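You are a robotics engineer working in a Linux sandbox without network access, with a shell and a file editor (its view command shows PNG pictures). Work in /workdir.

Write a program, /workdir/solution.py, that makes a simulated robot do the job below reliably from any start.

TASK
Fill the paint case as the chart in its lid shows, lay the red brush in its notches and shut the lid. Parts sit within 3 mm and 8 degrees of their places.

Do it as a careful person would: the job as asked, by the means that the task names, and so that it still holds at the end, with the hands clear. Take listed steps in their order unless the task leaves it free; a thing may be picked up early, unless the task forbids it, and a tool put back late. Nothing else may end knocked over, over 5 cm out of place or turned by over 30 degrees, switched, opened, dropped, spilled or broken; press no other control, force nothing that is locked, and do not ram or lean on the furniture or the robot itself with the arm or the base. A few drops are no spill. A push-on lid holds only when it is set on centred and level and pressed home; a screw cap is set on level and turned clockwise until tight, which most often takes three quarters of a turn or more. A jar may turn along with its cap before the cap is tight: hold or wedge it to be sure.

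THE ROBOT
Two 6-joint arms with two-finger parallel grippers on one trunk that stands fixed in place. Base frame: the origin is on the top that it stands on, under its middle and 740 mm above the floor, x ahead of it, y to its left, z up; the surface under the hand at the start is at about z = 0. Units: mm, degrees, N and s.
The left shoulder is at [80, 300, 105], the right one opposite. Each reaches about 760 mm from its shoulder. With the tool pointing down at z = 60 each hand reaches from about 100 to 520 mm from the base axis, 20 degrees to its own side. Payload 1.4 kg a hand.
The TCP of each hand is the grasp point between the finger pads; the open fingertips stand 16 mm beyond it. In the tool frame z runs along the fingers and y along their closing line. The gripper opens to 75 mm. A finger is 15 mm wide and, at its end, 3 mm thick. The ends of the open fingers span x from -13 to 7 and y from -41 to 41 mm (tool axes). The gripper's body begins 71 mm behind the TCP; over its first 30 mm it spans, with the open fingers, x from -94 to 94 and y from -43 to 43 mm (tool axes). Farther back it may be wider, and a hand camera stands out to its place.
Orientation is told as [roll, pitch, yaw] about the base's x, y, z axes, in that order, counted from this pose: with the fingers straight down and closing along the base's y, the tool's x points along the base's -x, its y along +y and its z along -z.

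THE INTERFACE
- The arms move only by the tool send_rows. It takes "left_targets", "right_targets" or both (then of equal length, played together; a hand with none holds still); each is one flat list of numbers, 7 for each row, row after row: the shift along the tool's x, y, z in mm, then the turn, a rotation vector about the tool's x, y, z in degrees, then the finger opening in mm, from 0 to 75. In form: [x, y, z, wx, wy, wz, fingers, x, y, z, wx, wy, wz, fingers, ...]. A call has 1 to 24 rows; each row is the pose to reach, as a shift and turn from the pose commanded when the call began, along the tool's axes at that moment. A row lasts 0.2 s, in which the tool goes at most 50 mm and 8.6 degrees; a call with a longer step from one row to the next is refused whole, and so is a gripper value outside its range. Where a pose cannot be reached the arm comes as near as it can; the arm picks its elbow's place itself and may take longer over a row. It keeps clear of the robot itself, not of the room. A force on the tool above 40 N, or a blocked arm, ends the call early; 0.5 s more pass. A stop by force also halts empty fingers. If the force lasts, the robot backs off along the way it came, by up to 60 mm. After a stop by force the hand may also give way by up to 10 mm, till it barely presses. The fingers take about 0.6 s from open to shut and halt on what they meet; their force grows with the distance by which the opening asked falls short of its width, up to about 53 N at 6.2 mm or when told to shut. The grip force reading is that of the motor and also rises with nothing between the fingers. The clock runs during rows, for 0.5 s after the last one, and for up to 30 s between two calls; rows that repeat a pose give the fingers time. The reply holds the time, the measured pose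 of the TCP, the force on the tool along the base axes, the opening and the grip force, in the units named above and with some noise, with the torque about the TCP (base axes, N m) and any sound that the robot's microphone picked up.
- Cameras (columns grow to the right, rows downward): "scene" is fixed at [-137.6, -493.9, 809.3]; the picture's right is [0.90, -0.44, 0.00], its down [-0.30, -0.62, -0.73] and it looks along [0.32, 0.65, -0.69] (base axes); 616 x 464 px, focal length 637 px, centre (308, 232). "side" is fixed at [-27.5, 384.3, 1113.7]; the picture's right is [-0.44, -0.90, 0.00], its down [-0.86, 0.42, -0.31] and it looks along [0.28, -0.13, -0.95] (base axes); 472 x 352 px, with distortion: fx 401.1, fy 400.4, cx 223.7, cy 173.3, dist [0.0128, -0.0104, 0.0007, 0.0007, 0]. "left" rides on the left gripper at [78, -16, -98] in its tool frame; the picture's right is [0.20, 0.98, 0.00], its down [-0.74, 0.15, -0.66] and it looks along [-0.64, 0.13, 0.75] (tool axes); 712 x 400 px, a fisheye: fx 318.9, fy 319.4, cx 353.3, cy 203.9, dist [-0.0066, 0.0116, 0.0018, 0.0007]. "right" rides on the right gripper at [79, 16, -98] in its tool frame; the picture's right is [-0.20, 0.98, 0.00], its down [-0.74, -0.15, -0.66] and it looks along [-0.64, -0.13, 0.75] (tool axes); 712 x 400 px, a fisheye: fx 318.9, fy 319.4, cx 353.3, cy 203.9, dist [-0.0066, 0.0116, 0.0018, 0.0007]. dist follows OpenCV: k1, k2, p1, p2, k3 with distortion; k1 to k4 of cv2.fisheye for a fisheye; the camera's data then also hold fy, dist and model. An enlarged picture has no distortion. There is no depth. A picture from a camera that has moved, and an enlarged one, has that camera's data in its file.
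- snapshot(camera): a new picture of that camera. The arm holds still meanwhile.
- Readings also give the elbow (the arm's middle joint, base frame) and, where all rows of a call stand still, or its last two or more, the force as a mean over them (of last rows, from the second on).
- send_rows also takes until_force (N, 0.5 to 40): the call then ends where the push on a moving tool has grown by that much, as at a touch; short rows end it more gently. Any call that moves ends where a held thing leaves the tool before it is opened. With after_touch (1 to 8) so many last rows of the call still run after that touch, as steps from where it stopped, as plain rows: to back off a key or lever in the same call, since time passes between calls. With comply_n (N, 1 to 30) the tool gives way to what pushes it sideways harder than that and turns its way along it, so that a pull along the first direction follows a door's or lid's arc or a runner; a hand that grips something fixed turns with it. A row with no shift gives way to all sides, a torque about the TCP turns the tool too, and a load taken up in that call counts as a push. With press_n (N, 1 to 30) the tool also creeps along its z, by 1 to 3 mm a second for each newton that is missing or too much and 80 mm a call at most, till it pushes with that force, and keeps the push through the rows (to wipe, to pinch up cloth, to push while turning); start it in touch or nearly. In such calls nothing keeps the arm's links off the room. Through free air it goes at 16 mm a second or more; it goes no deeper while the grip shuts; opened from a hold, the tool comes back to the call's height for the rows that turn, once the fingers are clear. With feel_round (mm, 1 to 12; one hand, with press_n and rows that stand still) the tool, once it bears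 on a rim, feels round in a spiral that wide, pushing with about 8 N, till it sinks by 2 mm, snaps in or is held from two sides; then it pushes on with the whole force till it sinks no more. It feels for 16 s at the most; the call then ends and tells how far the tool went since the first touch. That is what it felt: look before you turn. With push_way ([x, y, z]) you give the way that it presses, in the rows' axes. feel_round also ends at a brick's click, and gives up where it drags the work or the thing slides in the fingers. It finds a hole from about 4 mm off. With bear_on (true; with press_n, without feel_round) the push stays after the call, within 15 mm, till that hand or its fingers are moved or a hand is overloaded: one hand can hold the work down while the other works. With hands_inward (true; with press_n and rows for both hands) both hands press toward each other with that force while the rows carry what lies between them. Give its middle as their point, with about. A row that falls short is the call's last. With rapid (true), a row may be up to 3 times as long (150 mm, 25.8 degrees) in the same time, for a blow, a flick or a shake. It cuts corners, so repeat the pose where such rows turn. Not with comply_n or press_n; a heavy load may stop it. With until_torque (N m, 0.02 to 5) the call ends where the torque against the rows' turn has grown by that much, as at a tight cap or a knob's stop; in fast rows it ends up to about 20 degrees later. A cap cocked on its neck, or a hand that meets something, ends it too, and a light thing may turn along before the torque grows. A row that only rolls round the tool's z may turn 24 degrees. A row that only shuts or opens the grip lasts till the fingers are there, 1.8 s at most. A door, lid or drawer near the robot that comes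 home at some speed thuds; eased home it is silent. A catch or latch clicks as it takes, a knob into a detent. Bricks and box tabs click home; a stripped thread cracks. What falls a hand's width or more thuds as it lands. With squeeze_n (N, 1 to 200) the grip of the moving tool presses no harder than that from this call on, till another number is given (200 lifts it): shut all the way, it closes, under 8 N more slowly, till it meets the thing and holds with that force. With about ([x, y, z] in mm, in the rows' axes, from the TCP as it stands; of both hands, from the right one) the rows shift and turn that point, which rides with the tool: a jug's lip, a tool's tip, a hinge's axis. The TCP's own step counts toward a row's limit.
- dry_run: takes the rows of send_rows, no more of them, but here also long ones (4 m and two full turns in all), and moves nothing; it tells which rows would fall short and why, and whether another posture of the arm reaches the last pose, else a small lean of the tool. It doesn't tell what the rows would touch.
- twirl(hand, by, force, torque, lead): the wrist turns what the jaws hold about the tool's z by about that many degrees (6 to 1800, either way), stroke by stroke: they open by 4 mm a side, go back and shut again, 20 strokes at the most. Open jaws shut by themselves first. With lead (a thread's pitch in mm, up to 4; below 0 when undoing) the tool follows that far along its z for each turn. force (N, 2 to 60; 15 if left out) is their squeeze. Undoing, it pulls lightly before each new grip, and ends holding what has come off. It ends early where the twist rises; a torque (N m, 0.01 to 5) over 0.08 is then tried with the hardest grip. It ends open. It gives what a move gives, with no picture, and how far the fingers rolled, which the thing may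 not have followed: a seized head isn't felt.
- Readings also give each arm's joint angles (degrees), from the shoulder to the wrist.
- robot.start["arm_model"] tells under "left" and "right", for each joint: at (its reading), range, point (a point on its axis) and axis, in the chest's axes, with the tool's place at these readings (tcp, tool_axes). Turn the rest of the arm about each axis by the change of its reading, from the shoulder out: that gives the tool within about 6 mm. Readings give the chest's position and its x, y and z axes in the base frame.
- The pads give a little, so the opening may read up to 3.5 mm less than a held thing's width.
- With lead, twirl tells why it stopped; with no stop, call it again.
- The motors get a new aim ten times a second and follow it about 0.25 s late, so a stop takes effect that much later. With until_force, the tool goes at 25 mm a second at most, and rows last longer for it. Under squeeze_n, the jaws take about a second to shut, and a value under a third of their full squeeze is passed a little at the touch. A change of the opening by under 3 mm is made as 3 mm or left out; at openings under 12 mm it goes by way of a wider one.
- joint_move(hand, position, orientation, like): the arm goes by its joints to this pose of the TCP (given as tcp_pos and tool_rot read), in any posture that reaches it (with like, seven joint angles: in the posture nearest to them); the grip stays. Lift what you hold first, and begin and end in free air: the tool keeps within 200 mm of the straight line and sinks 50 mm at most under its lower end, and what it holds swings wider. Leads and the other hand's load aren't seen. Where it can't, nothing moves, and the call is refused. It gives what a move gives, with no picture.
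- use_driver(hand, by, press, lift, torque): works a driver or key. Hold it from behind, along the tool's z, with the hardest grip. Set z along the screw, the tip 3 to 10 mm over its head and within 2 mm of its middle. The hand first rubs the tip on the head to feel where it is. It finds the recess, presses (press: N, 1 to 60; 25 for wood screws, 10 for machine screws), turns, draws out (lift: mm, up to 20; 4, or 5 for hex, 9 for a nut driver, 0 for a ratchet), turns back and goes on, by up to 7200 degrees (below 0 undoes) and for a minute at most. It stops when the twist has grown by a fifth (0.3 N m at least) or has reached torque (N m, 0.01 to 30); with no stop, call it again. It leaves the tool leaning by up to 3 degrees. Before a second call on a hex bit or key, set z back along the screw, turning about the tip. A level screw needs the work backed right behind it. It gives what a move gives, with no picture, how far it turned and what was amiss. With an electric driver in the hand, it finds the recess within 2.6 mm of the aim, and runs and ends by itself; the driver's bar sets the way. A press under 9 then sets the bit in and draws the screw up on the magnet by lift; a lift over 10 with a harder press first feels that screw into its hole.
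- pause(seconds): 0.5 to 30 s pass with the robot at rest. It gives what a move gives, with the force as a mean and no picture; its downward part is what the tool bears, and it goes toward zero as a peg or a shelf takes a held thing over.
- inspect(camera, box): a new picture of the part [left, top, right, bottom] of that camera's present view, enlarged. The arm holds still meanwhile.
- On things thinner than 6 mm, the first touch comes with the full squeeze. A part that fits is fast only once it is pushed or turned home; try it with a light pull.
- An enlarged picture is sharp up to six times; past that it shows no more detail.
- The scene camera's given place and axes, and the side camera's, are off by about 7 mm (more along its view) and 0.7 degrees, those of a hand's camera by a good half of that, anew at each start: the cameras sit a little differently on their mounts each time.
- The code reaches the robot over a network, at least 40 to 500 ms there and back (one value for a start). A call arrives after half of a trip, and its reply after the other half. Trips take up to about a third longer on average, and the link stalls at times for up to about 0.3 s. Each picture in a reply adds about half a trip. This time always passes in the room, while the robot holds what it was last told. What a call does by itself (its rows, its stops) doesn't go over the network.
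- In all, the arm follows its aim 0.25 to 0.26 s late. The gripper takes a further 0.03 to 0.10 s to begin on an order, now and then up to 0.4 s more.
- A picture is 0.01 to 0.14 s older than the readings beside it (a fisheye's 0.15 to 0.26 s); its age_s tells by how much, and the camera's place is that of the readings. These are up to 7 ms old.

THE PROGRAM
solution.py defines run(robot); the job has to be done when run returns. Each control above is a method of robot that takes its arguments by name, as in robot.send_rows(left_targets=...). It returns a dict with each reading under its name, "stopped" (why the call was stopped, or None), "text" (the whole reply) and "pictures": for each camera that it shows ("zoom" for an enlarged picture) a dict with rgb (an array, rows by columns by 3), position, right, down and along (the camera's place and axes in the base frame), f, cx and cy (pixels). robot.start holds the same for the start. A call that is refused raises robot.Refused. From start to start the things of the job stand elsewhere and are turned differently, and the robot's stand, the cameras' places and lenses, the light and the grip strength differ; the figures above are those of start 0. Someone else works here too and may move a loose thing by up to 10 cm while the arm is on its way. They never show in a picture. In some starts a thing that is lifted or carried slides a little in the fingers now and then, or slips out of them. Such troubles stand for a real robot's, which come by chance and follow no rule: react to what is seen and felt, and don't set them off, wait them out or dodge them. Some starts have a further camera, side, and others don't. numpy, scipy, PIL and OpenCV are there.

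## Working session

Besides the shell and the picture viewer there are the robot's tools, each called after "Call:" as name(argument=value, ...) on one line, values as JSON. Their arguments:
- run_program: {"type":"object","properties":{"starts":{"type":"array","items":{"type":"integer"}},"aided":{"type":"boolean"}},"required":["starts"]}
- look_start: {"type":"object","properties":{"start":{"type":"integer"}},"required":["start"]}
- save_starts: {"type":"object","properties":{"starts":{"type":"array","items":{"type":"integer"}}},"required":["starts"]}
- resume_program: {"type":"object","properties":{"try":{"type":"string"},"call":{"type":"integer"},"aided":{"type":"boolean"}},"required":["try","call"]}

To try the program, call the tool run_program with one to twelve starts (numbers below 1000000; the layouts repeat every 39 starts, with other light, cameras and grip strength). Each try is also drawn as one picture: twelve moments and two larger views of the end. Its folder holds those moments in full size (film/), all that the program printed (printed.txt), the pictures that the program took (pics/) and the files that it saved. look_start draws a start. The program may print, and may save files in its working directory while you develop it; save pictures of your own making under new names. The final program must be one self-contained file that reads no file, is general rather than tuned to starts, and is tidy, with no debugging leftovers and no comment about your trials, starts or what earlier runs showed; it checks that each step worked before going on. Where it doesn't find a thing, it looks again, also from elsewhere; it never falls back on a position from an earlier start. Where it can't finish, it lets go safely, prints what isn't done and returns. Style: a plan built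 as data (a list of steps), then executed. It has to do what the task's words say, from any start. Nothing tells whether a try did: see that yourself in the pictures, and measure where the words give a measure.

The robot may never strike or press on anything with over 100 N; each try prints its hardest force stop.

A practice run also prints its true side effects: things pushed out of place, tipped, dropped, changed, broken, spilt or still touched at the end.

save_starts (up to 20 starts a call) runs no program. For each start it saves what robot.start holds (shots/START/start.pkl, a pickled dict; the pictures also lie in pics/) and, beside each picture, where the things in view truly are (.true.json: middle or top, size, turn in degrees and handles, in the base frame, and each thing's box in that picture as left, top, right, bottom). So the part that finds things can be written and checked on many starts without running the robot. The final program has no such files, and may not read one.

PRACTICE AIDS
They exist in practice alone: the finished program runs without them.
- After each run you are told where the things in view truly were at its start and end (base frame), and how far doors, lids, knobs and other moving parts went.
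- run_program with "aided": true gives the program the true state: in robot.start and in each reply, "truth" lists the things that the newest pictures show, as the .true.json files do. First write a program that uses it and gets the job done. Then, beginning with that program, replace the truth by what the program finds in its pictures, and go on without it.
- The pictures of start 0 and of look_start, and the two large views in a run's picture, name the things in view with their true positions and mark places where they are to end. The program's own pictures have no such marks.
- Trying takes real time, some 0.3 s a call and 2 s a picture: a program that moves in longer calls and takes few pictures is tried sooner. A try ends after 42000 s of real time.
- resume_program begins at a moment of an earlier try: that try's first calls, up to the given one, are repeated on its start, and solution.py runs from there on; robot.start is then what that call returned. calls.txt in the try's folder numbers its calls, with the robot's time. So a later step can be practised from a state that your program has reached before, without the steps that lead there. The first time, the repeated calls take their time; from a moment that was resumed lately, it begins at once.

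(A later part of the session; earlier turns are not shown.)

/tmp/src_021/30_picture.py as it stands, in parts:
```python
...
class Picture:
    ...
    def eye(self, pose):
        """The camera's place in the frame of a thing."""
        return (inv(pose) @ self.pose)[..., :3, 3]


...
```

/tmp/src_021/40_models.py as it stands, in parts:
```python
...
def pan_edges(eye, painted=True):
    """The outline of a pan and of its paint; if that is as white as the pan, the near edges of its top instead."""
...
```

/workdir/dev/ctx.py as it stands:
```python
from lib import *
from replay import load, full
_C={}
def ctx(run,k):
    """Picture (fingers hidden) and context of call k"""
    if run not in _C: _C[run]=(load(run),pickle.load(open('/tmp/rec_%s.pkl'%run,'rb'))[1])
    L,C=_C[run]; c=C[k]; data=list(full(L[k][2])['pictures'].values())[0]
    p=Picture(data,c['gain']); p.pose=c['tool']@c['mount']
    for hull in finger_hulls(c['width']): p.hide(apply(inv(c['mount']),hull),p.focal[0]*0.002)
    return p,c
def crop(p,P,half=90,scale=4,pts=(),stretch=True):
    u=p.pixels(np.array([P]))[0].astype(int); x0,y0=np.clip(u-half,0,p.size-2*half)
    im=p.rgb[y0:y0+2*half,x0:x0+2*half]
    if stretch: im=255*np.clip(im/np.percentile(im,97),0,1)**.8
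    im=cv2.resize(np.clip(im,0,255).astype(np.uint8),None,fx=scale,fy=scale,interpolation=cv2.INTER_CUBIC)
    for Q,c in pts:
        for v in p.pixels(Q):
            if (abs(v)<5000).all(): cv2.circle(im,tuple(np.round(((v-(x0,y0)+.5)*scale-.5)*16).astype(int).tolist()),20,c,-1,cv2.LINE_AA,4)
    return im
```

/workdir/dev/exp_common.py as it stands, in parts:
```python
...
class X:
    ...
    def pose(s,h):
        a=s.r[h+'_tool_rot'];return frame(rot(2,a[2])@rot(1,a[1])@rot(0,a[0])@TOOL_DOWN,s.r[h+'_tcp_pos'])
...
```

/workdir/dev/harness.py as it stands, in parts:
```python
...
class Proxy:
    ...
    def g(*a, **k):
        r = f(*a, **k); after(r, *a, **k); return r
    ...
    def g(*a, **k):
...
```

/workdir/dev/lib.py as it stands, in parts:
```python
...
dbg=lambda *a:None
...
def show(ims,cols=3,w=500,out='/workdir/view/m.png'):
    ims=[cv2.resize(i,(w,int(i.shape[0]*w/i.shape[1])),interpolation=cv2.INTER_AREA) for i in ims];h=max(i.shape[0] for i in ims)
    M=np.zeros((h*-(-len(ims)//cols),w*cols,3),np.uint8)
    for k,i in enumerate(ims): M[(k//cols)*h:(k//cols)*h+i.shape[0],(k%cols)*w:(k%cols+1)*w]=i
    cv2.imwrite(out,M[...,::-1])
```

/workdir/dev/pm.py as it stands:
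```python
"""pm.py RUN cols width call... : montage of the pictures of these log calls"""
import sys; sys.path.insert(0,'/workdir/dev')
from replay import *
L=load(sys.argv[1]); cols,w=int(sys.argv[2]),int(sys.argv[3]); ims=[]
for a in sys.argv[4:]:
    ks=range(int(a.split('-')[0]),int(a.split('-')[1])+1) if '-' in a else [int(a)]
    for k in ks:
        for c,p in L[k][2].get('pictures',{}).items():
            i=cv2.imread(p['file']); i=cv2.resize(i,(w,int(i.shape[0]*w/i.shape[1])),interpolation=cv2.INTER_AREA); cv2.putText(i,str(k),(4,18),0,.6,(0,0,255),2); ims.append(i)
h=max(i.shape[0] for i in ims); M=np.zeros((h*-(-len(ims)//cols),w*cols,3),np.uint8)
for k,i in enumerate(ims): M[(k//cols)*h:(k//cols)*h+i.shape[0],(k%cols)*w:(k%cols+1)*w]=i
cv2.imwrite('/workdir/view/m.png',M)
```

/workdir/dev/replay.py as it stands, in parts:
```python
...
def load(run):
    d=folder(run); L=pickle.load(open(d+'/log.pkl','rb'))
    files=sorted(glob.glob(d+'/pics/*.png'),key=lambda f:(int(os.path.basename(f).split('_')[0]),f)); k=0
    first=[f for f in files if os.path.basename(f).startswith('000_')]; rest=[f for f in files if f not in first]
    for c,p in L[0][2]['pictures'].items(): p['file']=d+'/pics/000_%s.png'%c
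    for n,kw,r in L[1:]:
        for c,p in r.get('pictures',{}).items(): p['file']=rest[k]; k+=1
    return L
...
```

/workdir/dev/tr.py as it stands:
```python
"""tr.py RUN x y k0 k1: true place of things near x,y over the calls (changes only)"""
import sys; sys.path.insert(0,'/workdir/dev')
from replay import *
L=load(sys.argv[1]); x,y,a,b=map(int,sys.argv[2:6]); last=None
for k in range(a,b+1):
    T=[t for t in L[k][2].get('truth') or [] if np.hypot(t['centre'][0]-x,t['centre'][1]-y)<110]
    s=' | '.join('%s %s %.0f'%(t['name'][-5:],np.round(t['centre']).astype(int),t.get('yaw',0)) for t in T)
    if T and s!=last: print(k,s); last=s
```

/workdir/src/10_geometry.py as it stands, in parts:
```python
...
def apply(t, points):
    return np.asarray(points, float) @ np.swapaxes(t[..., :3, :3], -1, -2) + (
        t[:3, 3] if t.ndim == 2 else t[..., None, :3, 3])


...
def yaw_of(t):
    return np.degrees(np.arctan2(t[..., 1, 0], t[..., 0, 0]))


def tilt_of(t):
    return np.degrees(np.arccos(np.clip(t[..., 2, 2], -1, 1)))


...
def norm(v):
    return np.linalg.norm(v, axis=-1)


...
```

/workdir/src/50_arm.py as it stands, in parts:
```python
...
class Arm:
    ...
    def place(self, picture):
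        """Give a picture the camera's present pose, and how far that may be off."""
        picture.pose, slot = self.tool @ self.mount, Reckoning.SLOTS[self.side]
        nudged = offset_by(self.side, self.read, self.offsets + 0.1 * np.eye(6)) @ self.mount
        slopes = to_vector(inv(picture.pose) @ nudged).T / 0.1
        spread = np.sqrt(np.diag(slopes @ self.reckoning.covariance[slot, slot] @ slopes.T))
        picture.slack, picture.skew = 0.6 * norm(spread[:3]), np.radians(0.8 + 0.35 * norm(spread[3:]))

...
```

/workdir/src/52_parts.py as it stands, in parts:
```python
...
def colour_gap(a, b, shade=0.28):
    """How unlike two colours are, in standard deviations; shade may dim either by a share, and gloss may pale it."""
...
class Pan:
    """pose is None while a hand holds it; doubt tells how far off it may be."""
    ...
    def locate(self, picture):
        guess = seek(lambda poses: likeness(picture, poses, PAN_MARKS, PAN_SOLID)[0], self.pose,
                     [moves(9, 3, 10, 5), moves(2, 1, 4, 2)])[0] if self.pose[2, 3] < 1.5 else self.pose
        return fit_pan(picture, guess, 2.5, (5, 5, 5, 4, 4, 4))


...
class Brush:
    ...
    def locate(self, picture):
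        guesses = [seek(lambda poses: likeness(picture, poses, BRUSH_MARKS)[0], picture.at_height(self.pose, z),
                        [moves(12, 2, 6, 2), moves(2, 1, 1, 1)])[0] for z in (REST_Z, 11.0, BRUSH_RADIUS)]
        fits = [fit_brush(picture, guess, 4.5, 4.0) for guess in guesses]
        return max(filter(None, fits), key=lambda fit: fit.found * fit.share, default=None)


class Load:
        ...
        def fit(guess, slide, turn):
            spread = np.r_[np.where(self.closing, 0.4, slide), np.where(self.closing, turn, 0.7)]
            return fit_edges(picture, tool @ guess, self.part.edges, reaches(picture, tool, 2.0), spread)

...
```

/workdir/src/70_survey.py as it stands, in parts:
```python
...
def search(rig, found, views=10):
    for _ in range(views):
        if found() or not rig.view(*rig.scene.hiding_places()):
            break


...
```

```bash
cd /workdir; sed -n 200,330p src/10_geometry.py; cat src/20_space.py
```

```text
    np.vstack([balls((0, 0, 40), 50), balls(line((50, 0, 60), (200, 0, 60), 40), 38),
               balls((FOREARM[0], 0, FOREARM[1]), 50)]),
    np.vstack([balls([(45, 0, 0), (74, 0, 0)], 40), balls([(72, 0, 50), (72, 0, 78)], 43)]),
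)
# A finger's sections: z, its front and back x, and its thickness there.
FINGER = np.array([(15.5, 6.8, -5, 2.2), (6, 7, -12.5, 4), (-4, 7, -20.5, 6), (-15, 7.5, -30, 8.5), (-27, 11, -50, 14),
                   (-37, 13, -72, 18), (-45, 14, -96, 22), (-58, 15, -96, 26), (-70, 15, -96, 26)], float)
FINGER_POINTS = np.vstack([line((front, y, z), (back, y, z), 6 if z > 0 else 22)
                           for z, front, back, thick in FINGER for y in ((0, thick) if z > -20 else (thick,))])


def hand_balls(side, opening):
    fingers = [(FINGER_POINTS + (0, opening / 2, 0)) * (1, s, 1) for s in (1, -1)]
    camera = np.array([86.0, -17.0 * SIDE[side], -106.0])
    return np.vstack([
        balls(fingers, 0),
        balls(grid((-82, -44, -6), (-32, 0, 32), (-68,)), 15),
        balls((-84, 0, -88), 20),
        balls(line((-44, 0, -85), (-44, 0, -160), 25), 32),
        balls(line((0, camera[1] / 3, -108), camera, 18), 9),
        balls(camera, 21),
    ])


def arm_balls(side, q, opening, load=None):
    """Centres and radii of balls that enclose the arm; load is more balls in the tool frame."""
    hand = hand_balls(side, opening)
    parts = LINK_BALLS + (hand if load is None else np.vstack([hand, load]),)
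    centres = [apply(t, part[:, :3]) for t, part in zip(links_of(side, q), parts)]
    return np.concatenate(centres, -2), np.concatenate([part[:, 3] for part in parts])


# ---------------------------------------------------------------------------
# Obstacles
# ---------------------------------------------------------------------------

@dataclass
class Box:
    pose: np.ndarray
    half: np.ndarray
    pad: float = 0.0

    @property
    def top(self):
        return self.pose[2, 3] + np.abs(self.pose[2, :3]) @ self.half + self.pad

    def distance(self, points):
        d = np.abs(apply(inv(self.pose), points)) - self.half
        return norm(np.maximum(d, 0)) + np.minimum(d.max(-1), 0) - self.pad

    def blocks(self, points, eye):
        """Whether the box stands between the points and the eye."""
        start, end = apply(inv(self.pose), points), apply(inv(self.pose), eye)
        way = np.where(np.abs(end - start) < 1e-9, 1e-9, end - start)
        reach = (self.half + self.pad) * np.sign(way)
        enters, leaves = ((-reach - start) / way).max(-1), ((reach - start) / way).min(-1)
        return (enters < leaves) & (leaves > 0) & (enters < 1)

    def corners(self):
        return apply(self.pose, grid(*[(-1, 1)] * 3) * (self.half + self.pad))


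@dataclass
class Rod:
    a: np.ndarray
    b: np.ndarray
    radius: float

    @property
    def top(self):
        return max(self.a[2], self.b[2]) + self.radius

    def distance(self, points):
        axis = np.subtract(self.b, self.a)
        along = np.clip((points - self.a) @ axis / (axis @ axis), 0, 1)
        return norm(points - self.a - along[..., None] * axis) - self.radius


def block(pose, low, high, pad=0.0):
    low, high = np.array(low, float), np.array(high, float)
    return Box(pose @ shift(*(low + high) / 2), (high - low) / 2, pad)


def in_sight(points, eye, boxes):
    seen = np.ones(np.shape(points)[:-1], bool)
    for box in boxes:
        seen = seen & ~box.blocks(points, eye)
    return seen


def pan_block(pose, pad=0.0):
    return block(pose, PAN * (-0.5, -0.5, 0), PAN * (0.5, 0.5, 1), pad)


def case_blocks(case):
    (x, y), (side, front, back) = CASE_HALF, TRAY
    return [block(case, (-x, front, 0), (x, y, TRAY_Z)), block(case, (-x, -y, 0), (x, front, FLOOR_Z)),
            block(case, (-x, -y, 0), (x, -back, TRAY_Z)),
            block(case, (-x, -y, 0), (-side, y, TRAY_Z)), block(case, (side, -y, 0), (x, y, TRAY_Z))]


def notch_blocks(case):
    return [block(case, (x - 4, -73, 0), (x + 4, -40, NOTCH_TOP)) for x in (-NOTCH_X, NOTCH_X)]


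def lid_blocks(case, angle):
    lid = lid_frame(case, angle)
    return [block(lid, (-CASE_HALF[0], -LID_LENGTH, LID_INNER), (CASE_HALF[0], 0, LID_OUTER)),
            block(lid, (-19, -LID_LENGTH - 13, 8), (19, -LID_LENGTH, LID_OUTER + 1))]


def brush_block(pose, pad=0.0):
    return Box(pose, np.array([BRUSH_HALF, BRUSH_RADIUS, BRUSH_RADIUS]), pad)


def rest_blocks(rest):
    return [block(rest, (-45, -20, 0), (45, 20, 5))] + [block(rest, (x - 5, -20, 0), (x + 5, 20, 20)) for x in (-40, 40)]


POSTS = [Rod((0, 0, -20), (0, 0, 8), 52), Rod((0, 0, 30), (0, 0, 70), 38), Rod((0, 0, 90), (-190, 0, 635), 20),
         Rod((60, 300, 0), (70, 300, 105), 46), Rod((60, -300, 0), (70, -300, 105), 46)]
FOOT_PLATES = [block(flat(60, y, 0), (-40, -102, 0), (40, 102, 6)) for y in (-300, 300)]
# The arms refuse to bring a hand nearer to their stands than this.
TRUNK = POSTS[:3] + [stand for y in (-300, 300) for stand in (
    block(flat(60, y, 0), (-23, -97, 0), (23, 97, 46), 18), Rod((60, y, 95), (60, y, 105), 70),
    Rod((60, y, 0), (60, y, 165), 50))]


class Space:
    """The room that one arm has among a set of obstacles, and ways through it."""

    LOW = 45.0
    TRAVEL_GAP = 12.0
    WEIGHTS = np.array([6.0, 1.0, 1.0, 2.0, 3.0, 3.0])

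    def __init__(self, side, obstacles, opening, load=None, other=None, spoilt=()):
        self.side, self.opening, self.load, self.other, self.spoilt = side, opening, load, other, spoilt
        self.low = [o for o in obstacles if o.top < self.LOW]
        self.tall = [o for o in obstacles if o.top >= self.LOW]

    def gaps(self, tools):
        """Clearance (mm, 30 at most) for each tool frame; -99 where the joints don't reach."""
        tools = np.asarray(tools).reshape(-1, 4, 4)
        q = joints_of(self.side, tools)
        reached = joint_room(q) > 1.5
        result = np.full(len(tools), -99.0)
        if not reached.any():
            return result
        centres, radii = arm_balls(self.side, q[reached], self.opening, self.load)
        lever = norm(centres - apply(tools[reached], [(0, 0, TIP_Z)]))
        radii = radii + 0.045 * np.clip(lever - 20, 0, 300)
        gap = np.minimum(centres[..., 2] - radii, 30.0)
        low = centres[..., 2] - radii < self.LOW + 30
        gap[low] = np.minimum(gap[low], self._distance(self.low, centres[low]) - radii[low])
        gap = np.minimum(gap, self._distance(self.tall, centres) - radii)
        outer = len(LINK_BALLS[0]) + len(LINK_BALLS[1]) - 1
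        gap[:, outer:] = np.minimum(gap[:, outer:], self._distance(TRUNK, centres[:, outer:]) - radii[:, outer:])
        if self.other is not None:
            near, sizes = self.other
            squared = (centres ** 2).sum(-1)[..., None] + (near ** 2).sum(-1) - 2 * centres @ near.T
            gap = np.minimum(gap, (np.sqrt(np.maximum(squared, 0)) - sizes).min(-1) - radii)
        result[reached] = gap.min(-1)
        return result

    def dislike(self, tools):
        """How like each tool frame is to those at which something has gone wrong."""
        total = np.zeros(len(tools))
        for spoilt in self.spoilt:
            off = to_vector(inv(spoilt) @ tools)
            total += 6 * ramp(norm(off[:, :3]), 70, 40) * ramp(norm(off[:, 3:]), 35, 5)
        return total

    @staticmethod
    def _distance(obstacles, points):
        d = np.full(points.shape[:-1], 999.0)
        for o in obstacles:
            d = np.minimum(d, o.distance(points))
        return d

    def coordinates(self, tool):
        """Bearing, radius and height about the arm's base; heading off the bearing, pitch and lean."""
        x, y = tool[:2, 3] - arm_base(self.side)[:2]
        bearing = np.degrees(np.arctan2(y, x))
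        lean, pitch, yaw = Rotation.from_matrix(tool[:3, :3] @ TOOL_DOWN).as_euler("xyz", degrees=True)
        return np.array([bearing, np.hypot(x, y), tool[2, 3], wrap(yaw - bearing), pitch, lean])

    def tools(self, c):
        c = np.asarray(c, float)
        bearing = np.radians(c[..., 0])
        x, y = arm_base(self.side)[:2]
        place = np.stack([x + c[..., 1] * np.cos(bearing), y + c[..., 1] * np.sin(bearing), c[..., 2]], -1)
        return frame(rot(2, c[..., 0] + c[..., 3]) @ rot(1, c[..., 4]) @ rot(0, c[..., 5]) @ TOOL_DOWN, place)

    def length(self, a, b):
        return norm((b - a) * self.WEIGHTS)

    def steps(self, a, b, step=10.0):
        return np.linspace(a, b, int(self.length(a, b) / step) + 2)

    def way(self, start, goal, rng):
        """Tool frames of a clear way from start to goal, or None. A loaded hand keeps its tilt and stays low."""
        ends = np.array([self.coordinates(start), self.coordinates(goal)])
        end_gaps = np.minimum(self.gaps(np.array([start, goal])), self.TRAVEL_GAP) - 1.0
        if end_gaps[1] < -8:
            return None

        def free(c):
            need = np.minimum(self.TRAVEL_GAP, (end_gaps + 0.06 * self.length(c[:, None], ends)).min(-1))
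            if end_gaps[0] < -50:
                need = np.where(self.length(c, ends[0]) < 30, -100, np.maximum(need, 0))
            return self.gaps(self.tools(c)) >= need

        def clear(a, b):
            return free(self.steps(a, b)).all()

        corners = [ends[0], ends[1]] if clear(*ends) else self._search(ends, free, rng)
        if corners is None:
            return None
        for _ in range(30 if len(corners) > 2 else 0):
            dense = np.vstack([self.steps(a, b, 30)[:-1] for a, b in zip(corners, corners[1:])] + [corners[-1]])
            owner = np.concatenate([[k] * (len(self.steps(a, b, 30)) - 1)
                                    for k, (a, b) in enumerate(zip(corners, corners[1:]))] + [[len(corners) - 1]])
            i, j = sorted(rng.integers(len(dense), size=2))
            if owner[j] > owner[i] and clear(dense[i], dense[j]):
                corners = corners[:owner[i] + 1] + [dense[i], dense[j]] + corners[owner[j] + 1:]
        return self.tools(np.vstack([self.steps(a, b, 15)[1:] for a, b in zip(corners, corners[1:])]))

    def _search(self, ends, free, rng):
        """Grow a tree from either end until the two meet."""
        trees = [[(ends[0], None)], [(ends[1], None)]]

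        def grow(tree, target):
            k = int(np.argmin(self.length(np.array([c for c, _ in tree]), target)))
            steps = self.steps(tree[k][0], target)
            ok = free(steps)
            n = len(ok) if ok.all() else int(np.argmin(ok))
            for c in [*steps[6:n - 1:8], *(steps[n - 1:n] if n > 1 else [])]:
                tree.append((c, k))
                k = len(tree) - 1
            return k, ok.all()

        def branch(tree, k):
            return [] if k is None else branch(tree, tree[k][1]) + [tree[k][0]]

        low, high = ends.min(0), ends.max(0)
        for attempt in range(400):
            width = min(1.0, 0.25 + attempt / 80)
            loose = width if self.load is None else max(0.0, width - 0.6)
            below = np.array([25, 60 + 200 * width, 0, 60 * width, 45 * loose, 30 * loose])
            above = np.array([25, 120 * width, 30 + 200 * (width if self.load is None else width ** 2),
                              60 * width, 15 * loose, 30 * loose])
            targets = rng.uniform(np.maximum(low - below, (-150, 110, 0, -125, -70, -70)), high + above, (12, 6))
            targets = targets[free(targets)]
            if len(targets):
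                first = attempt % 2
                i, _ = grow(trees[first], targets[0])
                j, met = grow(trees[1 - first], trees[first][i][0])
                if met:
                    corners = branch(trees[first], i) + branch(trees[1 - first], j)[::-1]
                    return corners[::-1] if first else corners
        return None
```

```bash
cd /workdir/dev; cat > t23.py <<'E'
from lib import *
import re
rows,chart=pickle.load(open('cols.pkl','rb'))
N='yel ora red pin pur blu tea gre bro gry bla whi'.split()
REF=np.array([np.median([c for n,k,s,c in chart if k==j and s>0.8],0) for j in range(12)])
print('ref'); 
for j in range(12):
    for lo,hi in((0,.5),(.5,.65),(.65,1),(1,9)):
        C=np.array([c for n,k,s,c in chart if k==j and lo<=s<hi]); g=colour_gap(C,REF[j],.15) if len(C) else np.zeros(1)
        print(N[j] if lo==0 else '', '%2d'%len(C), np.median(C,0) if len(C) else '','%.1f/%.1f'%(np.median(g),g.max()),end=' |')
    print()
print(np.round(colour_gap(REF[:,None],REF,.15),0).astype(int))
print(np.round(colour_gap(REF[:,None],REF,.28),0).astype(int))
C=[]
for f in glob.glob('/workdir/runs/0[12]*/dbg.txt'):
    for l in open(f):
        m=re.search(r'colour \[([^\]]*)\] \[([^\]]*)\] ([\d.]+)',l)
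        if m and float(m[3])>3.2 and int(f.split('/')[3][:3])>=20: C.append(np.array(m[1].split(),float))
C=np.array(C); G=colour_gap(C[:,None],REF,.15)
for j in range(12):
    s=G.argmin(1)==j; print(N[j],s.sum(),np.median(C[s],0),REF[j],np.sort(G[s],1)[:,0],np.sort(G[s],1)[:,1].min())
E
OMP_NUM_THREADS=1 python t23.py
```

```text
ref
yel  7 [1.01 0.74 0.04] 1.1/2.9 |  6 [1.04 0.76 0.03] 1.1/2.4 |  3 [1.05 0.72 0.04] 0.5/0.9 | 10 [1.04 0.73 0.02] 0.3/1.4 |
ora  7 [0.91 0.43 0.09] 1.2/2.5 |  5 [0.94 0.44 0.07] 1.0/2.1 |  3 [0.95 0.43 0.07] 0.5/0.5 |  9 [0.98 0.43 0.08] 0.2/2.0 |
red  7 [0.72 0.15 0.14] 0.7/1.4 |  4 [0.75 0.14 0.13] 0.3/0.8 |  2 [0.75 0.14 0.13] 0.3/0.3 |  9 [0.78 0.15 0.14] 0.3/2.1 |
pin  8 [0.92 0.49 0.59] 1.2/2.4 |  3 [0.94 0.46 0.57] 0.4/0.8 |  4 [0.96 0.47 0.59] 0.2/1.3 |  8 [0.97 0.47 0.6 ] 0.3/1.3 |
pur  7 [0.37 0.22 0.47] 1.4/1.8 |  2 [0.38 0.2  0.5 ] 0.6/0.9 |  3 [0.39 0.21 0.53] 0.2/2.8 |  1 [0.42 0.25 0.53] 1.2/1.2 |
blu  7 [0.16 0.28 0.58] 1.8/2.6 |  1 [0.15 0.29 0.62] 0.9/0.9 |  3 [0.15 0.33 0.67] 1.2/3.7 |  2 [0.2  0.32 0.66] 1.8/2.1 |
tea  8 [0.15 0.53 0.54] 0.7/2.5 |  5 [0.14 0.54 0.55] 0.2/2.2 |  4 [0.12 0.53 0.54] 0.3/0.8 | 13 [0.14 0.54 0.55] 0.3/0.9 |
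gre  6 [0.21 0.48 0.15] 0.7/2.4 |  5 [0.19 0.49 0.15] 0.4/1.7 |  4 [0.19 0.5  0.15] 0.3/0.6 | 13 [0.2  0.51 0.15] 0.2/0.9 |
bro  7 [0.38 0.21 0.13] 0.4/0.5 |  4 [0.38 0.21 0.13] 0.3/0.6 |  6 [0.39 0.22 0.14] 0.3/2.4 | 11 [0.39 0.23 0.14] 0.2/1.3 |
gry  8 [0.55 0.51 0.5 ] 0.5/1.0 |  4 [0.55 0.5  0.5 ] 0.3/0.4 |  5 [0.56 0.51 0.52] 0.1/0.4 | 10 [0.56 0.52 0.52] 0.1/0.5 |
bla  7 [0.16 0.14 0.12] 0.5/1.5 |  2 [0.15 0.13 0.13] 0.3/0.3 |  5 [0.16 0.14 0.14] 0.2/2.2 | 10 [0.16 0.15 0.14] 0.4/1.9 |
whi  7 [1.09 0.99 0.94] 0.3/0.8 |  2 [0.98 0.89 0.85] 0.6/1.1 |  5 [1.1  1.01 0.97] 0.3/3.4 |  7 [1.05 0.96 0.92] 0.6/1.5 |
[[ 0  8 19 17 24 34 34 19 10 15 15 16]
 [ 8  0 11 13 23 35 35 22  8 14 15 16]
 [19 11  0  8 19 33 34 25  8 13 13 15]
 [17 13  8  0 11 22 24 20  8  8 11  9]
 [24 23 19 11  0 12 18 21 15  9  9 12]
 [34 35 33 22 12  0 10 22 23 13 14 17]
 [34 35 34 24 18 10  0 15 22 13 13 16]
 [19 22 25 20 21 22 15  0 15 11 11 13]
 [10  8  8  8 15 23 22 15  0  8  7 10]
 [15 14 13  8  9 13 13 11  8  0  5  4]
 [15 15 13 11  9 14 13 11  7  5  0  9]
 [16 16 15  9 12 17 16 13 10  4  9  0]]
[[ 0  7 18 17 21 30 33 18  8 13 10 16]
 [ 7  0 11 13 21 33 34 21  5 13 10 16]
 [18 11  0  8 18 33 34 25  7 13  9 15]
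 [17 13  8  0 11 22 24 20  7  8  8  9]
 [21 21 18 11  0 12 17 21 15  9  8 11]
 [30 33 33 22 12  0 10 22 22 13 10 17]
 [33 34 34 24 17 10  0 15 21 12 10 16]
 [18 21 25 20 21 22 15  0 14 11  9 13]
 [ 8  5  7  7 15 22 21 14  0  8  6  9]
 [13 13 13  8  9 13 12 11  8  0  4  2]
 [10 10  9  8  8 10 10  9  6  4  0  6]
 [16 16 15  9 11 17 16 13  9  2  6  0]]
yel 12 [0.86 0.61 0.02] [1.04 0.73 0.03] [1.58 1.09 1.54 6.65 1.24 1.   1.49 0.91 1.46 2.83 0.84 1.28] 6.375572605033479
ora 9 [0.91 0.42 0.12] [0.98 0.43 0.08] [2.2  2.4  1.89 0.19 1.85 3.38 1.69 1.18 1.37] 6.024968585496547
red 6 [0.59 0.08 0.08] [0.78 0.15 0.14] [2.48 1.36 1.68 1.06 2.46 1.4 ] 5.816638490595094
pin 9 [0.79 0.38 0.51] [0.97 0.47 0.6 ] [3.92 1.13 1.33 1.39 1.22 1.29 1.87 0.91 1.39] 4.854049074805997
pur 8 [0.3  0.16 0.43] [0.39 0.21 0.53] [1.72 1.39 1.86 1.13 1.89 0.74 1.19 1.53] 7.825896510223067
blu 7 [0.1  0.21 0.5 ] [0.16 0.31 0.71] [1.46 2.   2.13 2.1  1.5  1.93 2.1 ] 9.21497554466871
tea 8 [0.1  0.46 0.47] [0.13 0.54 0.55] [0.9  1.8  2.21 1.72 0.86 0.87 1.09 1.3 ] 9.378930421758504
gre 6 [0.21 0.47 0.17] [0.2  0.51 0.15] [1.21 0.84 1.47 1.69 1.44 1.57] 9.178634106117471
bro 6 [0.3  0.17 0.1 ] [0.39 0.23 0.14] [1.25 1.44 1.65 1.76 0.95 1.59] 5.560711640964217
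gry 11 [0.47 0.47 0.49] [0.56 0.52 0.52] [1.34 1.6  1.62 1.82 1.77 1.54 2.06 1.04 1.15 1.48 2.02] 2.1561137138807216
bla 6 [0.09 0.08 0.08] [0.16 0.15 0.14] [1.22 1.22 1.53 0.44 0.57 1.53] 4.667429384699681
whi 6 [0.9  0.86 0.81] [1.06 0.97 0.92] [1.92 0.92 1.21 0.51 1.31 1.74] 2.108449553394727
```

```bash
cd /workdir/dev; cat >> t23.py <<'E'
def reg(X,R,name):
    for ch in range(3): print(name,ch,np.polyfit(R[:,ch],X[:,ch],1),end='; ')
    print()
k=G.argmin(1); reg(np.array([np.median(C[k==j],0) for j in range(12)]),REF,'close')
for lo,hi in((0,.6),(.6,1),(1,3.2)):
    X=[[r[5] for r in rows if r[2]==j and r[3]<30 and lo<=r[4]<hi] for j in range(12)]
    reg(np.array([np.median(x,0) for x in X]),REF,'far %.1f n%d'%(lo,sum(map(len,X))))
    g=np.concatenate([colour_gap(np.array(x),REF[j]) for j,x in enumerate(X)]); e=np.concatenate([colour_gap(np.array(x),REF[j])-colour_gap(np.array(x)[:,None],REF).min(1) for j,x in enumerate(X)])
    print('  gaps',np.sort(g)[-8:],'excess',np.sort(e)[-8:])
E
OMP_NUM_THREADS=1 python t23.py | tail -7; grep -n "colour" ../runs/02*/dbg.txt | awk -F'colour' '{print $1 $2}' | grep -E "\[ ?(1\.|0\.9|0\.8|0\.7)[0-9 ]+ 0\.[5-9][0-9 ]* +-?0\.[0-4]" | cut -c1-140
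```

```text
close 0 [ 0.86 -0.02]; close 1 [ 0.94 -0.04]; close 2 [0.83 0.  ]; 
far 0.0 n132 0 [0.97 0.01]; far 0.0 n132 1 [0.96 0.01]; far 0.0 n132 2 [0.86 0.04]; 
  gaps [1.81 1.9  1.93 1.99 2.05 2.36 2.41 2.45] excess [0.  0.  0.  0.  0.  0.  0.  0.9]
far 0.6 n59 0 [0.96 0.  ]; far 0.6 n59 1 [0.97 0.  ]; far 0.6 n59 2 [0.89 0.02]; 
  gaps [1.14 1.18 1.3  1.39 1.46 1.72 1.77 2.11] excess [0. 0. 0. 0. 0. 0. 0. 0.]
far 1.0 n75 0 [0.95 0.02]; far 1.0 n75 1 [0.96 0.02]; far 1.0 n75 2 [0.89 0.03]; 
  gaps [1.45 1.46 1.76 1.77 1.89 2.17 2.3  2.41] excess [0. 0. 0. 0. 0. 0. 0. 0.]
../runs/020_start6/dbg.txt:43:[24 p16 t39]    [0.92 0.65 0.03] [0.96 0.69 0.08] 3.2392034352222137
../runs/020_start6/dbg.txt:44:[26 p17 t43]    [0.85 0.6  0.02] [0.92 0.65 0.03] 3.9010936154649385
../runs/020_start9/dbg.txt:95:[88 p36 t185]    [ 0.8   0.56 -0.01] [0.99 0.69 0.06] 4.0311120792282
../runs/021_start6/dbg.txt:60:[40 p27 t83]    [0.85 0.59 0.  ] [0.96 0.69 0.08] 3.932699965344908
../runs/022_start39/dbg.txt:81:[54 p37 t112]    [0.89 0.64 0.06] [0.91 0.64 0.06] 3.1143794746164746
../runs/022_start39/dbg.txt:82:[56 p38 t117]    [0.83 0.58 0.02] [0.89 0.64 0.06] 3.8714273356476254
../runs/022_start39/dbg.txt:93:[75 p43 t155]    [0.88 0.64 0.13] [0.83 0.58 0.02] 4.136677238472573
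../runs/022_start39/dbg.txt:151:[137 p75 t288]    [1.64 0.78 0.25] [0.75 0.31 0.05] 3.8780735000317126
../runs/022_start39/dbg.txt:161:[155 p79 t325]    [0.74 0.32 0.05] [1.64 0.78 0.25] 4.109378034838729
../runs/022_start42/dbg.txt:76:[69 p26 t184]    [0.87 0.62 0.01] [0.84 0.61 0.01] 3.7147163778174948
../runs/022_start42/dbg.txt:77:[71 p27 t189]    [0.81 0.57 0.01] [0.87 0.62 0.01] 3.98152753971247
../runs/022_start42/dbg.txt:105:[114 p38 t283]    [0.9  0.72 0.33] [0.87 0.62 0.01] 4.0525487759681615
../runs/022_start63/dbg.txt:41:[26 p19 t47]    [0.97 0.68 0.06] [0.96 0.67 0.06] 3.409446868440494
../runs/022_start63/dbg.txt:42:[28 p20 t51]    [0.82 0.57 0.01] [0.97 0.68 0.06] 4.263632780519519
../runs/022_start63/dbg.txt:188:[173 p78 t345]    [0.94 0.69 0.04] [0.82 0.57 0.01] 4.035347969561102
```

```bash
cd /workdir/dev; cat > t24.py <<'E'
"""known pans that are not near a true one, with the call at which they first appear"""
from ctx import *
np.set_printoptions(precision=2,suppress=True,linewidth=200)
for run in sys.argv[1:]:
    CT=pickle.load(open('/tmp/rec_%s.pkl'%run,'rb'))[1]; L=load(run); told=[]; TP=np.zeros((0,2)); ks=sorted(CT)
    for k in range(ks[-1]+1):
        T=[t['centre'][:2] for t in L[k][2].get('truth') or [] if t['name']=='paint pan']
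        if T: TP=np.unique(np.round(np.vstack([TP,T])),axis=0)
    for k in ks:
        c=CT[k]; P=[(p,col) for p,col in zip(c['pans'],c['colours']) if p is not None]
        for i,(p,col) in enumerate(P):
            d=norm(TP-p[:2,3]).min(); dup=min([norm(p[:2,3]-q[:2,3]) for j,(q,_) in enumerate(P) if j<i]+[99])
            if (d>30 or dup<28) and not any(norm(p[:2,3]-t)<15 for t in told): told.append(p[:2,3]); print(run,'by',k,p[:2,3].round(),col,'d %.0f dup %.0f'%(d,dup))
E
ls /tmp/rec_22*; OMP_NUM_THREADS=1 python t24.py 22_39 22_63 22_42; grep -m8 "pic " ../runs/022_start39/dbg.txt | cut -c1-120
```

```text
/tmp/rec_22_39.pkl
/tmp/rec_22_63.pkl
22_39 by 16 [-129.  174.] [0.67 0.67 0.69] d 290 dup 99
22_39 by 22 [612. 310.] [0.84 0.8  0.75] d 199 dup 99
22_39 by 73 [281. 253.] [0.85 0.59 0.36] d 33 dup 64
22_63 by 0 [374. 243.] [0.85 0.61 0.43] d 30 dup 99
22_63 by 18 [359. 236.] [0.85 0.61 0.43] d 31 dup 99
22_63 by 153 [210. 126.] [0.69 0.4  0.18] d 15 dup 24
[0 p0 t0]  pic fixed case None pans 3 as 0 chart 0 brush (22, -1) 
[0 p0 t0]  pic fixed case None pans 4 as 0 chart 0 brush (22, -1) 
[0 p0 t0]  pic left case ('0.76', (2, 3)) pans 4 as 2 chart 5 brush (22, -1) [ 0.  -0.   0.   0.7 -0.7 -0. ]
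[0 p0 t0]  pic right case None pans 6 as 4 chart 5 brush (22, -1) [0. 0. 0. 0. 0. 0.]
[3 p1 t12]   pic fixed case ('0.82', (29, 0)) pans 6 as 4 chart 5 brush (22, -1) 
[4 p2 t12]   pic fixed case ('0.95', (13, 0)) pans 6 as 4 chart 5 brush (22, -1) 
[5 p3 t12]   pic fixed case None pans 7 as 4 chart 5 brush (22, -1) 
[6 p4 t12]   pic fixed case ('0.87', (14, 0)) pans 7 as 4 chart 5 brush (22, -1) Traceback (most recent call last):
  File "/workdir/dev/t24.py", line 5, in <module>
    CT=pickle.load(open('/tmp/rec_%s.pkl'%run,'rb'))[1]; L=load(run); told=[]; TP=np.zeros((0,2)); ks=sorted(CT)
                   ~~~~^^^^^^^^^^^^^^^^^^^^^^^^^^^^
FileNotFoundError: [Errno 2] No such file or directory: '/tmp/rec_22_42.pkl'
```

```bash
cd /workdir/dev; f(){ awk -F'[][ ]' -v A=$2 -v B=$3 '{k=$2+0} (k>=A&&k<=B)' ../runs/022_start$1/dbg.txt|cut -c1-150; }; f 63 254 263; cat > t25.py <<'E'
from ctx import *
ims=[]
for k in (258,259,261):
    try: p,c=ctx('22_63',k)
    except Exception as e: print(k,e); continue
    P=min((q for q in c['pans'] if q is not None),key=lambda q:norm(q[:2,3]-c['tool'][:2,3])); print(k,P[:3,3],yaw_of(P))
    f=Pan(P,5).locate(p); pts=[(apply(P,pan_edges(p.eye(P))[:,:3]),(255,0,0))]
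    if f: print(f.share,f.found,f.pose[:3,3],yaw_of(f.pose),tilt_of(f.pose)); pts+=[(apply(f.pose,pan_edges(p.eye(f.pose))[:,:3]),(0,255,255))]
    ims.append(crop(p,P[:3,3]+(0,0,8),min(150,p.size.min()//2-1),2,pts))
show(ims,3,520)
E
OMP_NUM_THREADS=1 python t25.py
```

```text
[254 p111 t498]   confirm_seat left pan(405 117 6 y161 t1) 2
[255 p112 t498]    lodged 1 [ 0.8  0.3  0.9  1.9 -1.2  0.2]
[255 p112 t498]    lodged 2 [ 0.5  0.1 -0.8  0.1 -2.  -0.6]
[255 p112 t498] attempt fill well 4 of the back row
[255 p112 t498]  pick pan(175 -121 0 y28 t0) Move(15.1 left w24 (0 7 24 y90 t30) ->(373 128 6 y-18 t0))
[255 p112 t498]   travel left (171 -115 84 y118 t30) 40.0 
[258 p113 t508]   pic left case None pans 11 as 9 chart 12 brush (1, 0) [-0.2 -0.1  0.2 -1.7  3.3  0.3]
[259 p114 t508]   colour [0.79 0.38 0.49] [0.88 0.44 0.58] 3.5207621627395222
[261 p115 t513]   !! Moved the pan was not where it had been
[261 p115 t513]  steady left
[263 p116 t515]   pic left case None pans 11 as 9 chart 12 brush (1, 0) [-0.2 -0.1  0.6 -1.7  3.3  0.5]
[263 p116 t515]  steady right 
[263 p116 t515] attempt fill well 4 of the back row
[263 p116 t515]  pick pan(174 -119 0 y28 t0) Move(15.1 left w24 (0 7 24 y90 t30) ->(373 128 6 y-18 t0))
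[263 p116 t515]   travel left (171 -113 84 y118 t30) 40.0 
258 [ 174.7  -121.22    0.  ] 28.371968547517685
0.91557133 150.1537 [ 175.51 -121.94    2.99] 28.475823943918634 0.7493871401228099
259 [ 174.9  -121.02    0.  ] 28.6646834550216
0.9222129 151.24292 [ 174.51 -120.39    4.44] 28.875836970494202 0.7139112849008752
261 [ 174.51 -117.69    0.  ] 28.792263046309483
```

View /workdir/view/m.png

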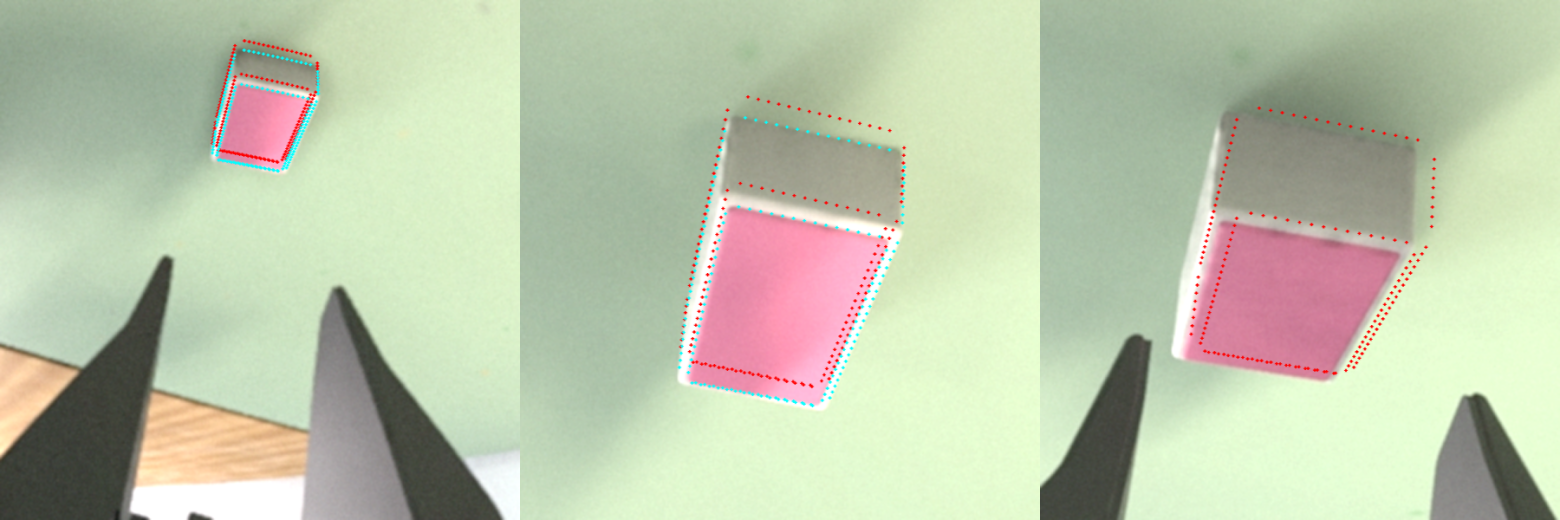

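```bash
cd /workdir/dev; f(){ awk -F'[][ ]' -v A=$2 -v B=$3 '{k=$2+0} (k>=A&&k<=B)' ../runs/022_start$1/dbg.txt|cut -c1-200; }; f 63 366 381; python - <<'E'
from replay import *
L=load('22_63')
for k in range(371,381):
    n,kw,r=L[k]
    if n=='send_rows':
        s=[x for x in kw if 'targets' in x][0]; h=s.split('_')[0]
        print(k,len(kw[s])//7,r['clock'],r[h+'_tcp_pos'],r[h+'_width'],r[h+'_grip_force'],[ (np.round(t['centre']),{a:b for a,b in t.items() if a not in('centre','name','box')}) for t in r.get('truth') or [] if t['name']=='paint pan' and np.hypot(t['centre'][0]-209,t['centre'][1]-241)<70][:1])
print(L[376][2].get('text','')[:600])
E
grep -l "STOP" ../runs/0*/dbg.txt; grep -h "STOP" ../runs/0*/dbg.txt | cut -c1-150; grep -c "slipped" ../runs/02*/dbg.txt; python pm.py 22_63 3 520 370-385
```

```text
[367 p158 t712]    pic left case None pans 6 as 5 chart 12 brush (1, 0) [-0.2 -0.3  0.3 -1.6  3.2  0.4]
[369 p159 t714]   pic left case None pans 6 as 5 chart 12 brush (1, 0) [-0.2 -0.3  0.3 -1.6  3.2  0.4]
[371 p160 t717]   colour [0.24 0.48 0.19] [0.23 0.52 0.19] 4.019233019581504
[371 p160 t717]   close [-0.2  1.5  1.3  0.5  3.7 -0.3] [-0.2 -0.3  0.4 -1.7  3.1  0.5]
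[374 p160 t722]  set_down left (228 244 0 y-98 t0)
[374 p160 t722]   travel left (229 252 54 y-99 t32)
[376 p160 t738]    !! Setback the pan left the left hand
[376 p160 t738]  steady left 
[376 p160 t738]  steady right 
[376 p160 t738] attempt fill well 2 of the front row
[376 p160 t738]  look_again
[376 p160 t738]   scan_fixed
[377 p161 t738]    pic fixed case ('0.98', (7, 0)) pans 5 as 4 chart 12 brush (1, 0) 
[378 p162 t738]    pic fixed case ('0.82', (6, 0)) pans 5 as 4 chart 12 brush (1, 0) 
[379 p163 t738]    pic fixed case ('0.79', (5, 0)) pans 5 as 4 chart 12 brush (1, 0) 
[380 p164 t738]    pic fixed case ('0.83', (6, 0)) pans 5 as 4 chart 12 brush (1, 0) 
[381 p165 t738]    pic fixed case None pans 5 as 4 chart 12 brush (1, 0) 
372 6 719.8 [209.0, 102.2, 22.0] 54.2 0.0 []
373 2 721.4 [207.9, 101.6, 21.2] 41.0 30.0 []
374 4 722.9 [209.3, 99.8, 44.8] 41.0 29.8 []
375 24 732.9 [194.4, 224.6, 89.1] 41.0 30.5 [(array([198., 220.,  73.]), {'size': [24.0, 36.0, 15.0], 'yaw': -64.0, 'tilt': 17, 'foot_top_z': [61.0, 85.0]})]
376 24 738.4 [217.6, 238.3, 76.1] 35.6 2.2 [(array([217., 241.,  48.]), {'size': [24.0, 36.0, 15.0], 'yaw': 13.0, 'tilt': 5, 'foot_top_z': [38.0, 57.0]})]

../runs/020_start9/dbg.txt
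[503 p209 t861]    STOP send_rows stopped in row 2 (right hand): the force on the tool passed its limit at 42 N (the readings are from after the stop)
../runs/020_start6/dbg.txt:0
../runs/020_start9/dbg.txt:0
../runs/021_start6/dbg.txt:5
../runs/022_start39/dbg.txt:24
../runs/022_start42/dbg.txt:6
../runs/022_start63/dbg.txt:0
```

```bash
cd /workdir; cat dev/ed.py; cp -r src /tmp/src_022
cd dev; python - <<'E'
from replay import *
L=load('22_63')
import pickle
CT=pickle.load(open('/tmp/rec_22_63.pkl','rb'))[1]
print([k for k in CT if k>376]); print([(k,L[k][0],L[k][1].get('camera')) for k in range(377,421) if L[k][2].get('pictures')])
E
python pm.py 22_63 4 400 377-420
```

```text
"""from ed import sub; sub(old, new): replaces in whichever src file (or the given path) holds old"""
import glob
def sub(*a,count=1):
    old,new=a[-2:]
    files=[a[0]] if len(a)==3 and a[0].startswith('/') else sorted(glob.glob('/workdir/src/*.py'))
    n=sum(open(p).read().count(old) for p in files)
    assert n==count,(n,old[:80])
    for p in files:
        s=open(p).read()
        if old in s: open(p,'w').write(s.replace(old,new))
[390, 392, 394, 396, 398, 400, 402, 404, 406, 408, 420]
[(377, 'snapshot', 'scene'), (378, 'inspect', 'scene'), (379, 'inspect', 'scene'), (380, 'inspect', 'scene'), (381, 'inspect', 'scene'), (382, 'snapshot', 'side'), (383, 'inspect', 'side'), (384, 'inspect', 'side'), (385, 'inspect', 'side'), (386, 'inspect', 'side'), (387, 'inspect', 'side'), (388, 'inspect', 'side'), (390, 'snapshot', 'left'), (392, 'snapshot', 'left'), (394, 'snapshot', 'left'), (396, 'snapshot', 'left'), (398, 'snapshot', 'left'), (400, 'snapshot', 'left'), (402, 'snapshot', 'left'), (404, 'snapshot', 'left'), (406, 'snapshot', 'left'), (408, 'snapshot', 'left'), (420, 'snapshot', 'right')]
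```

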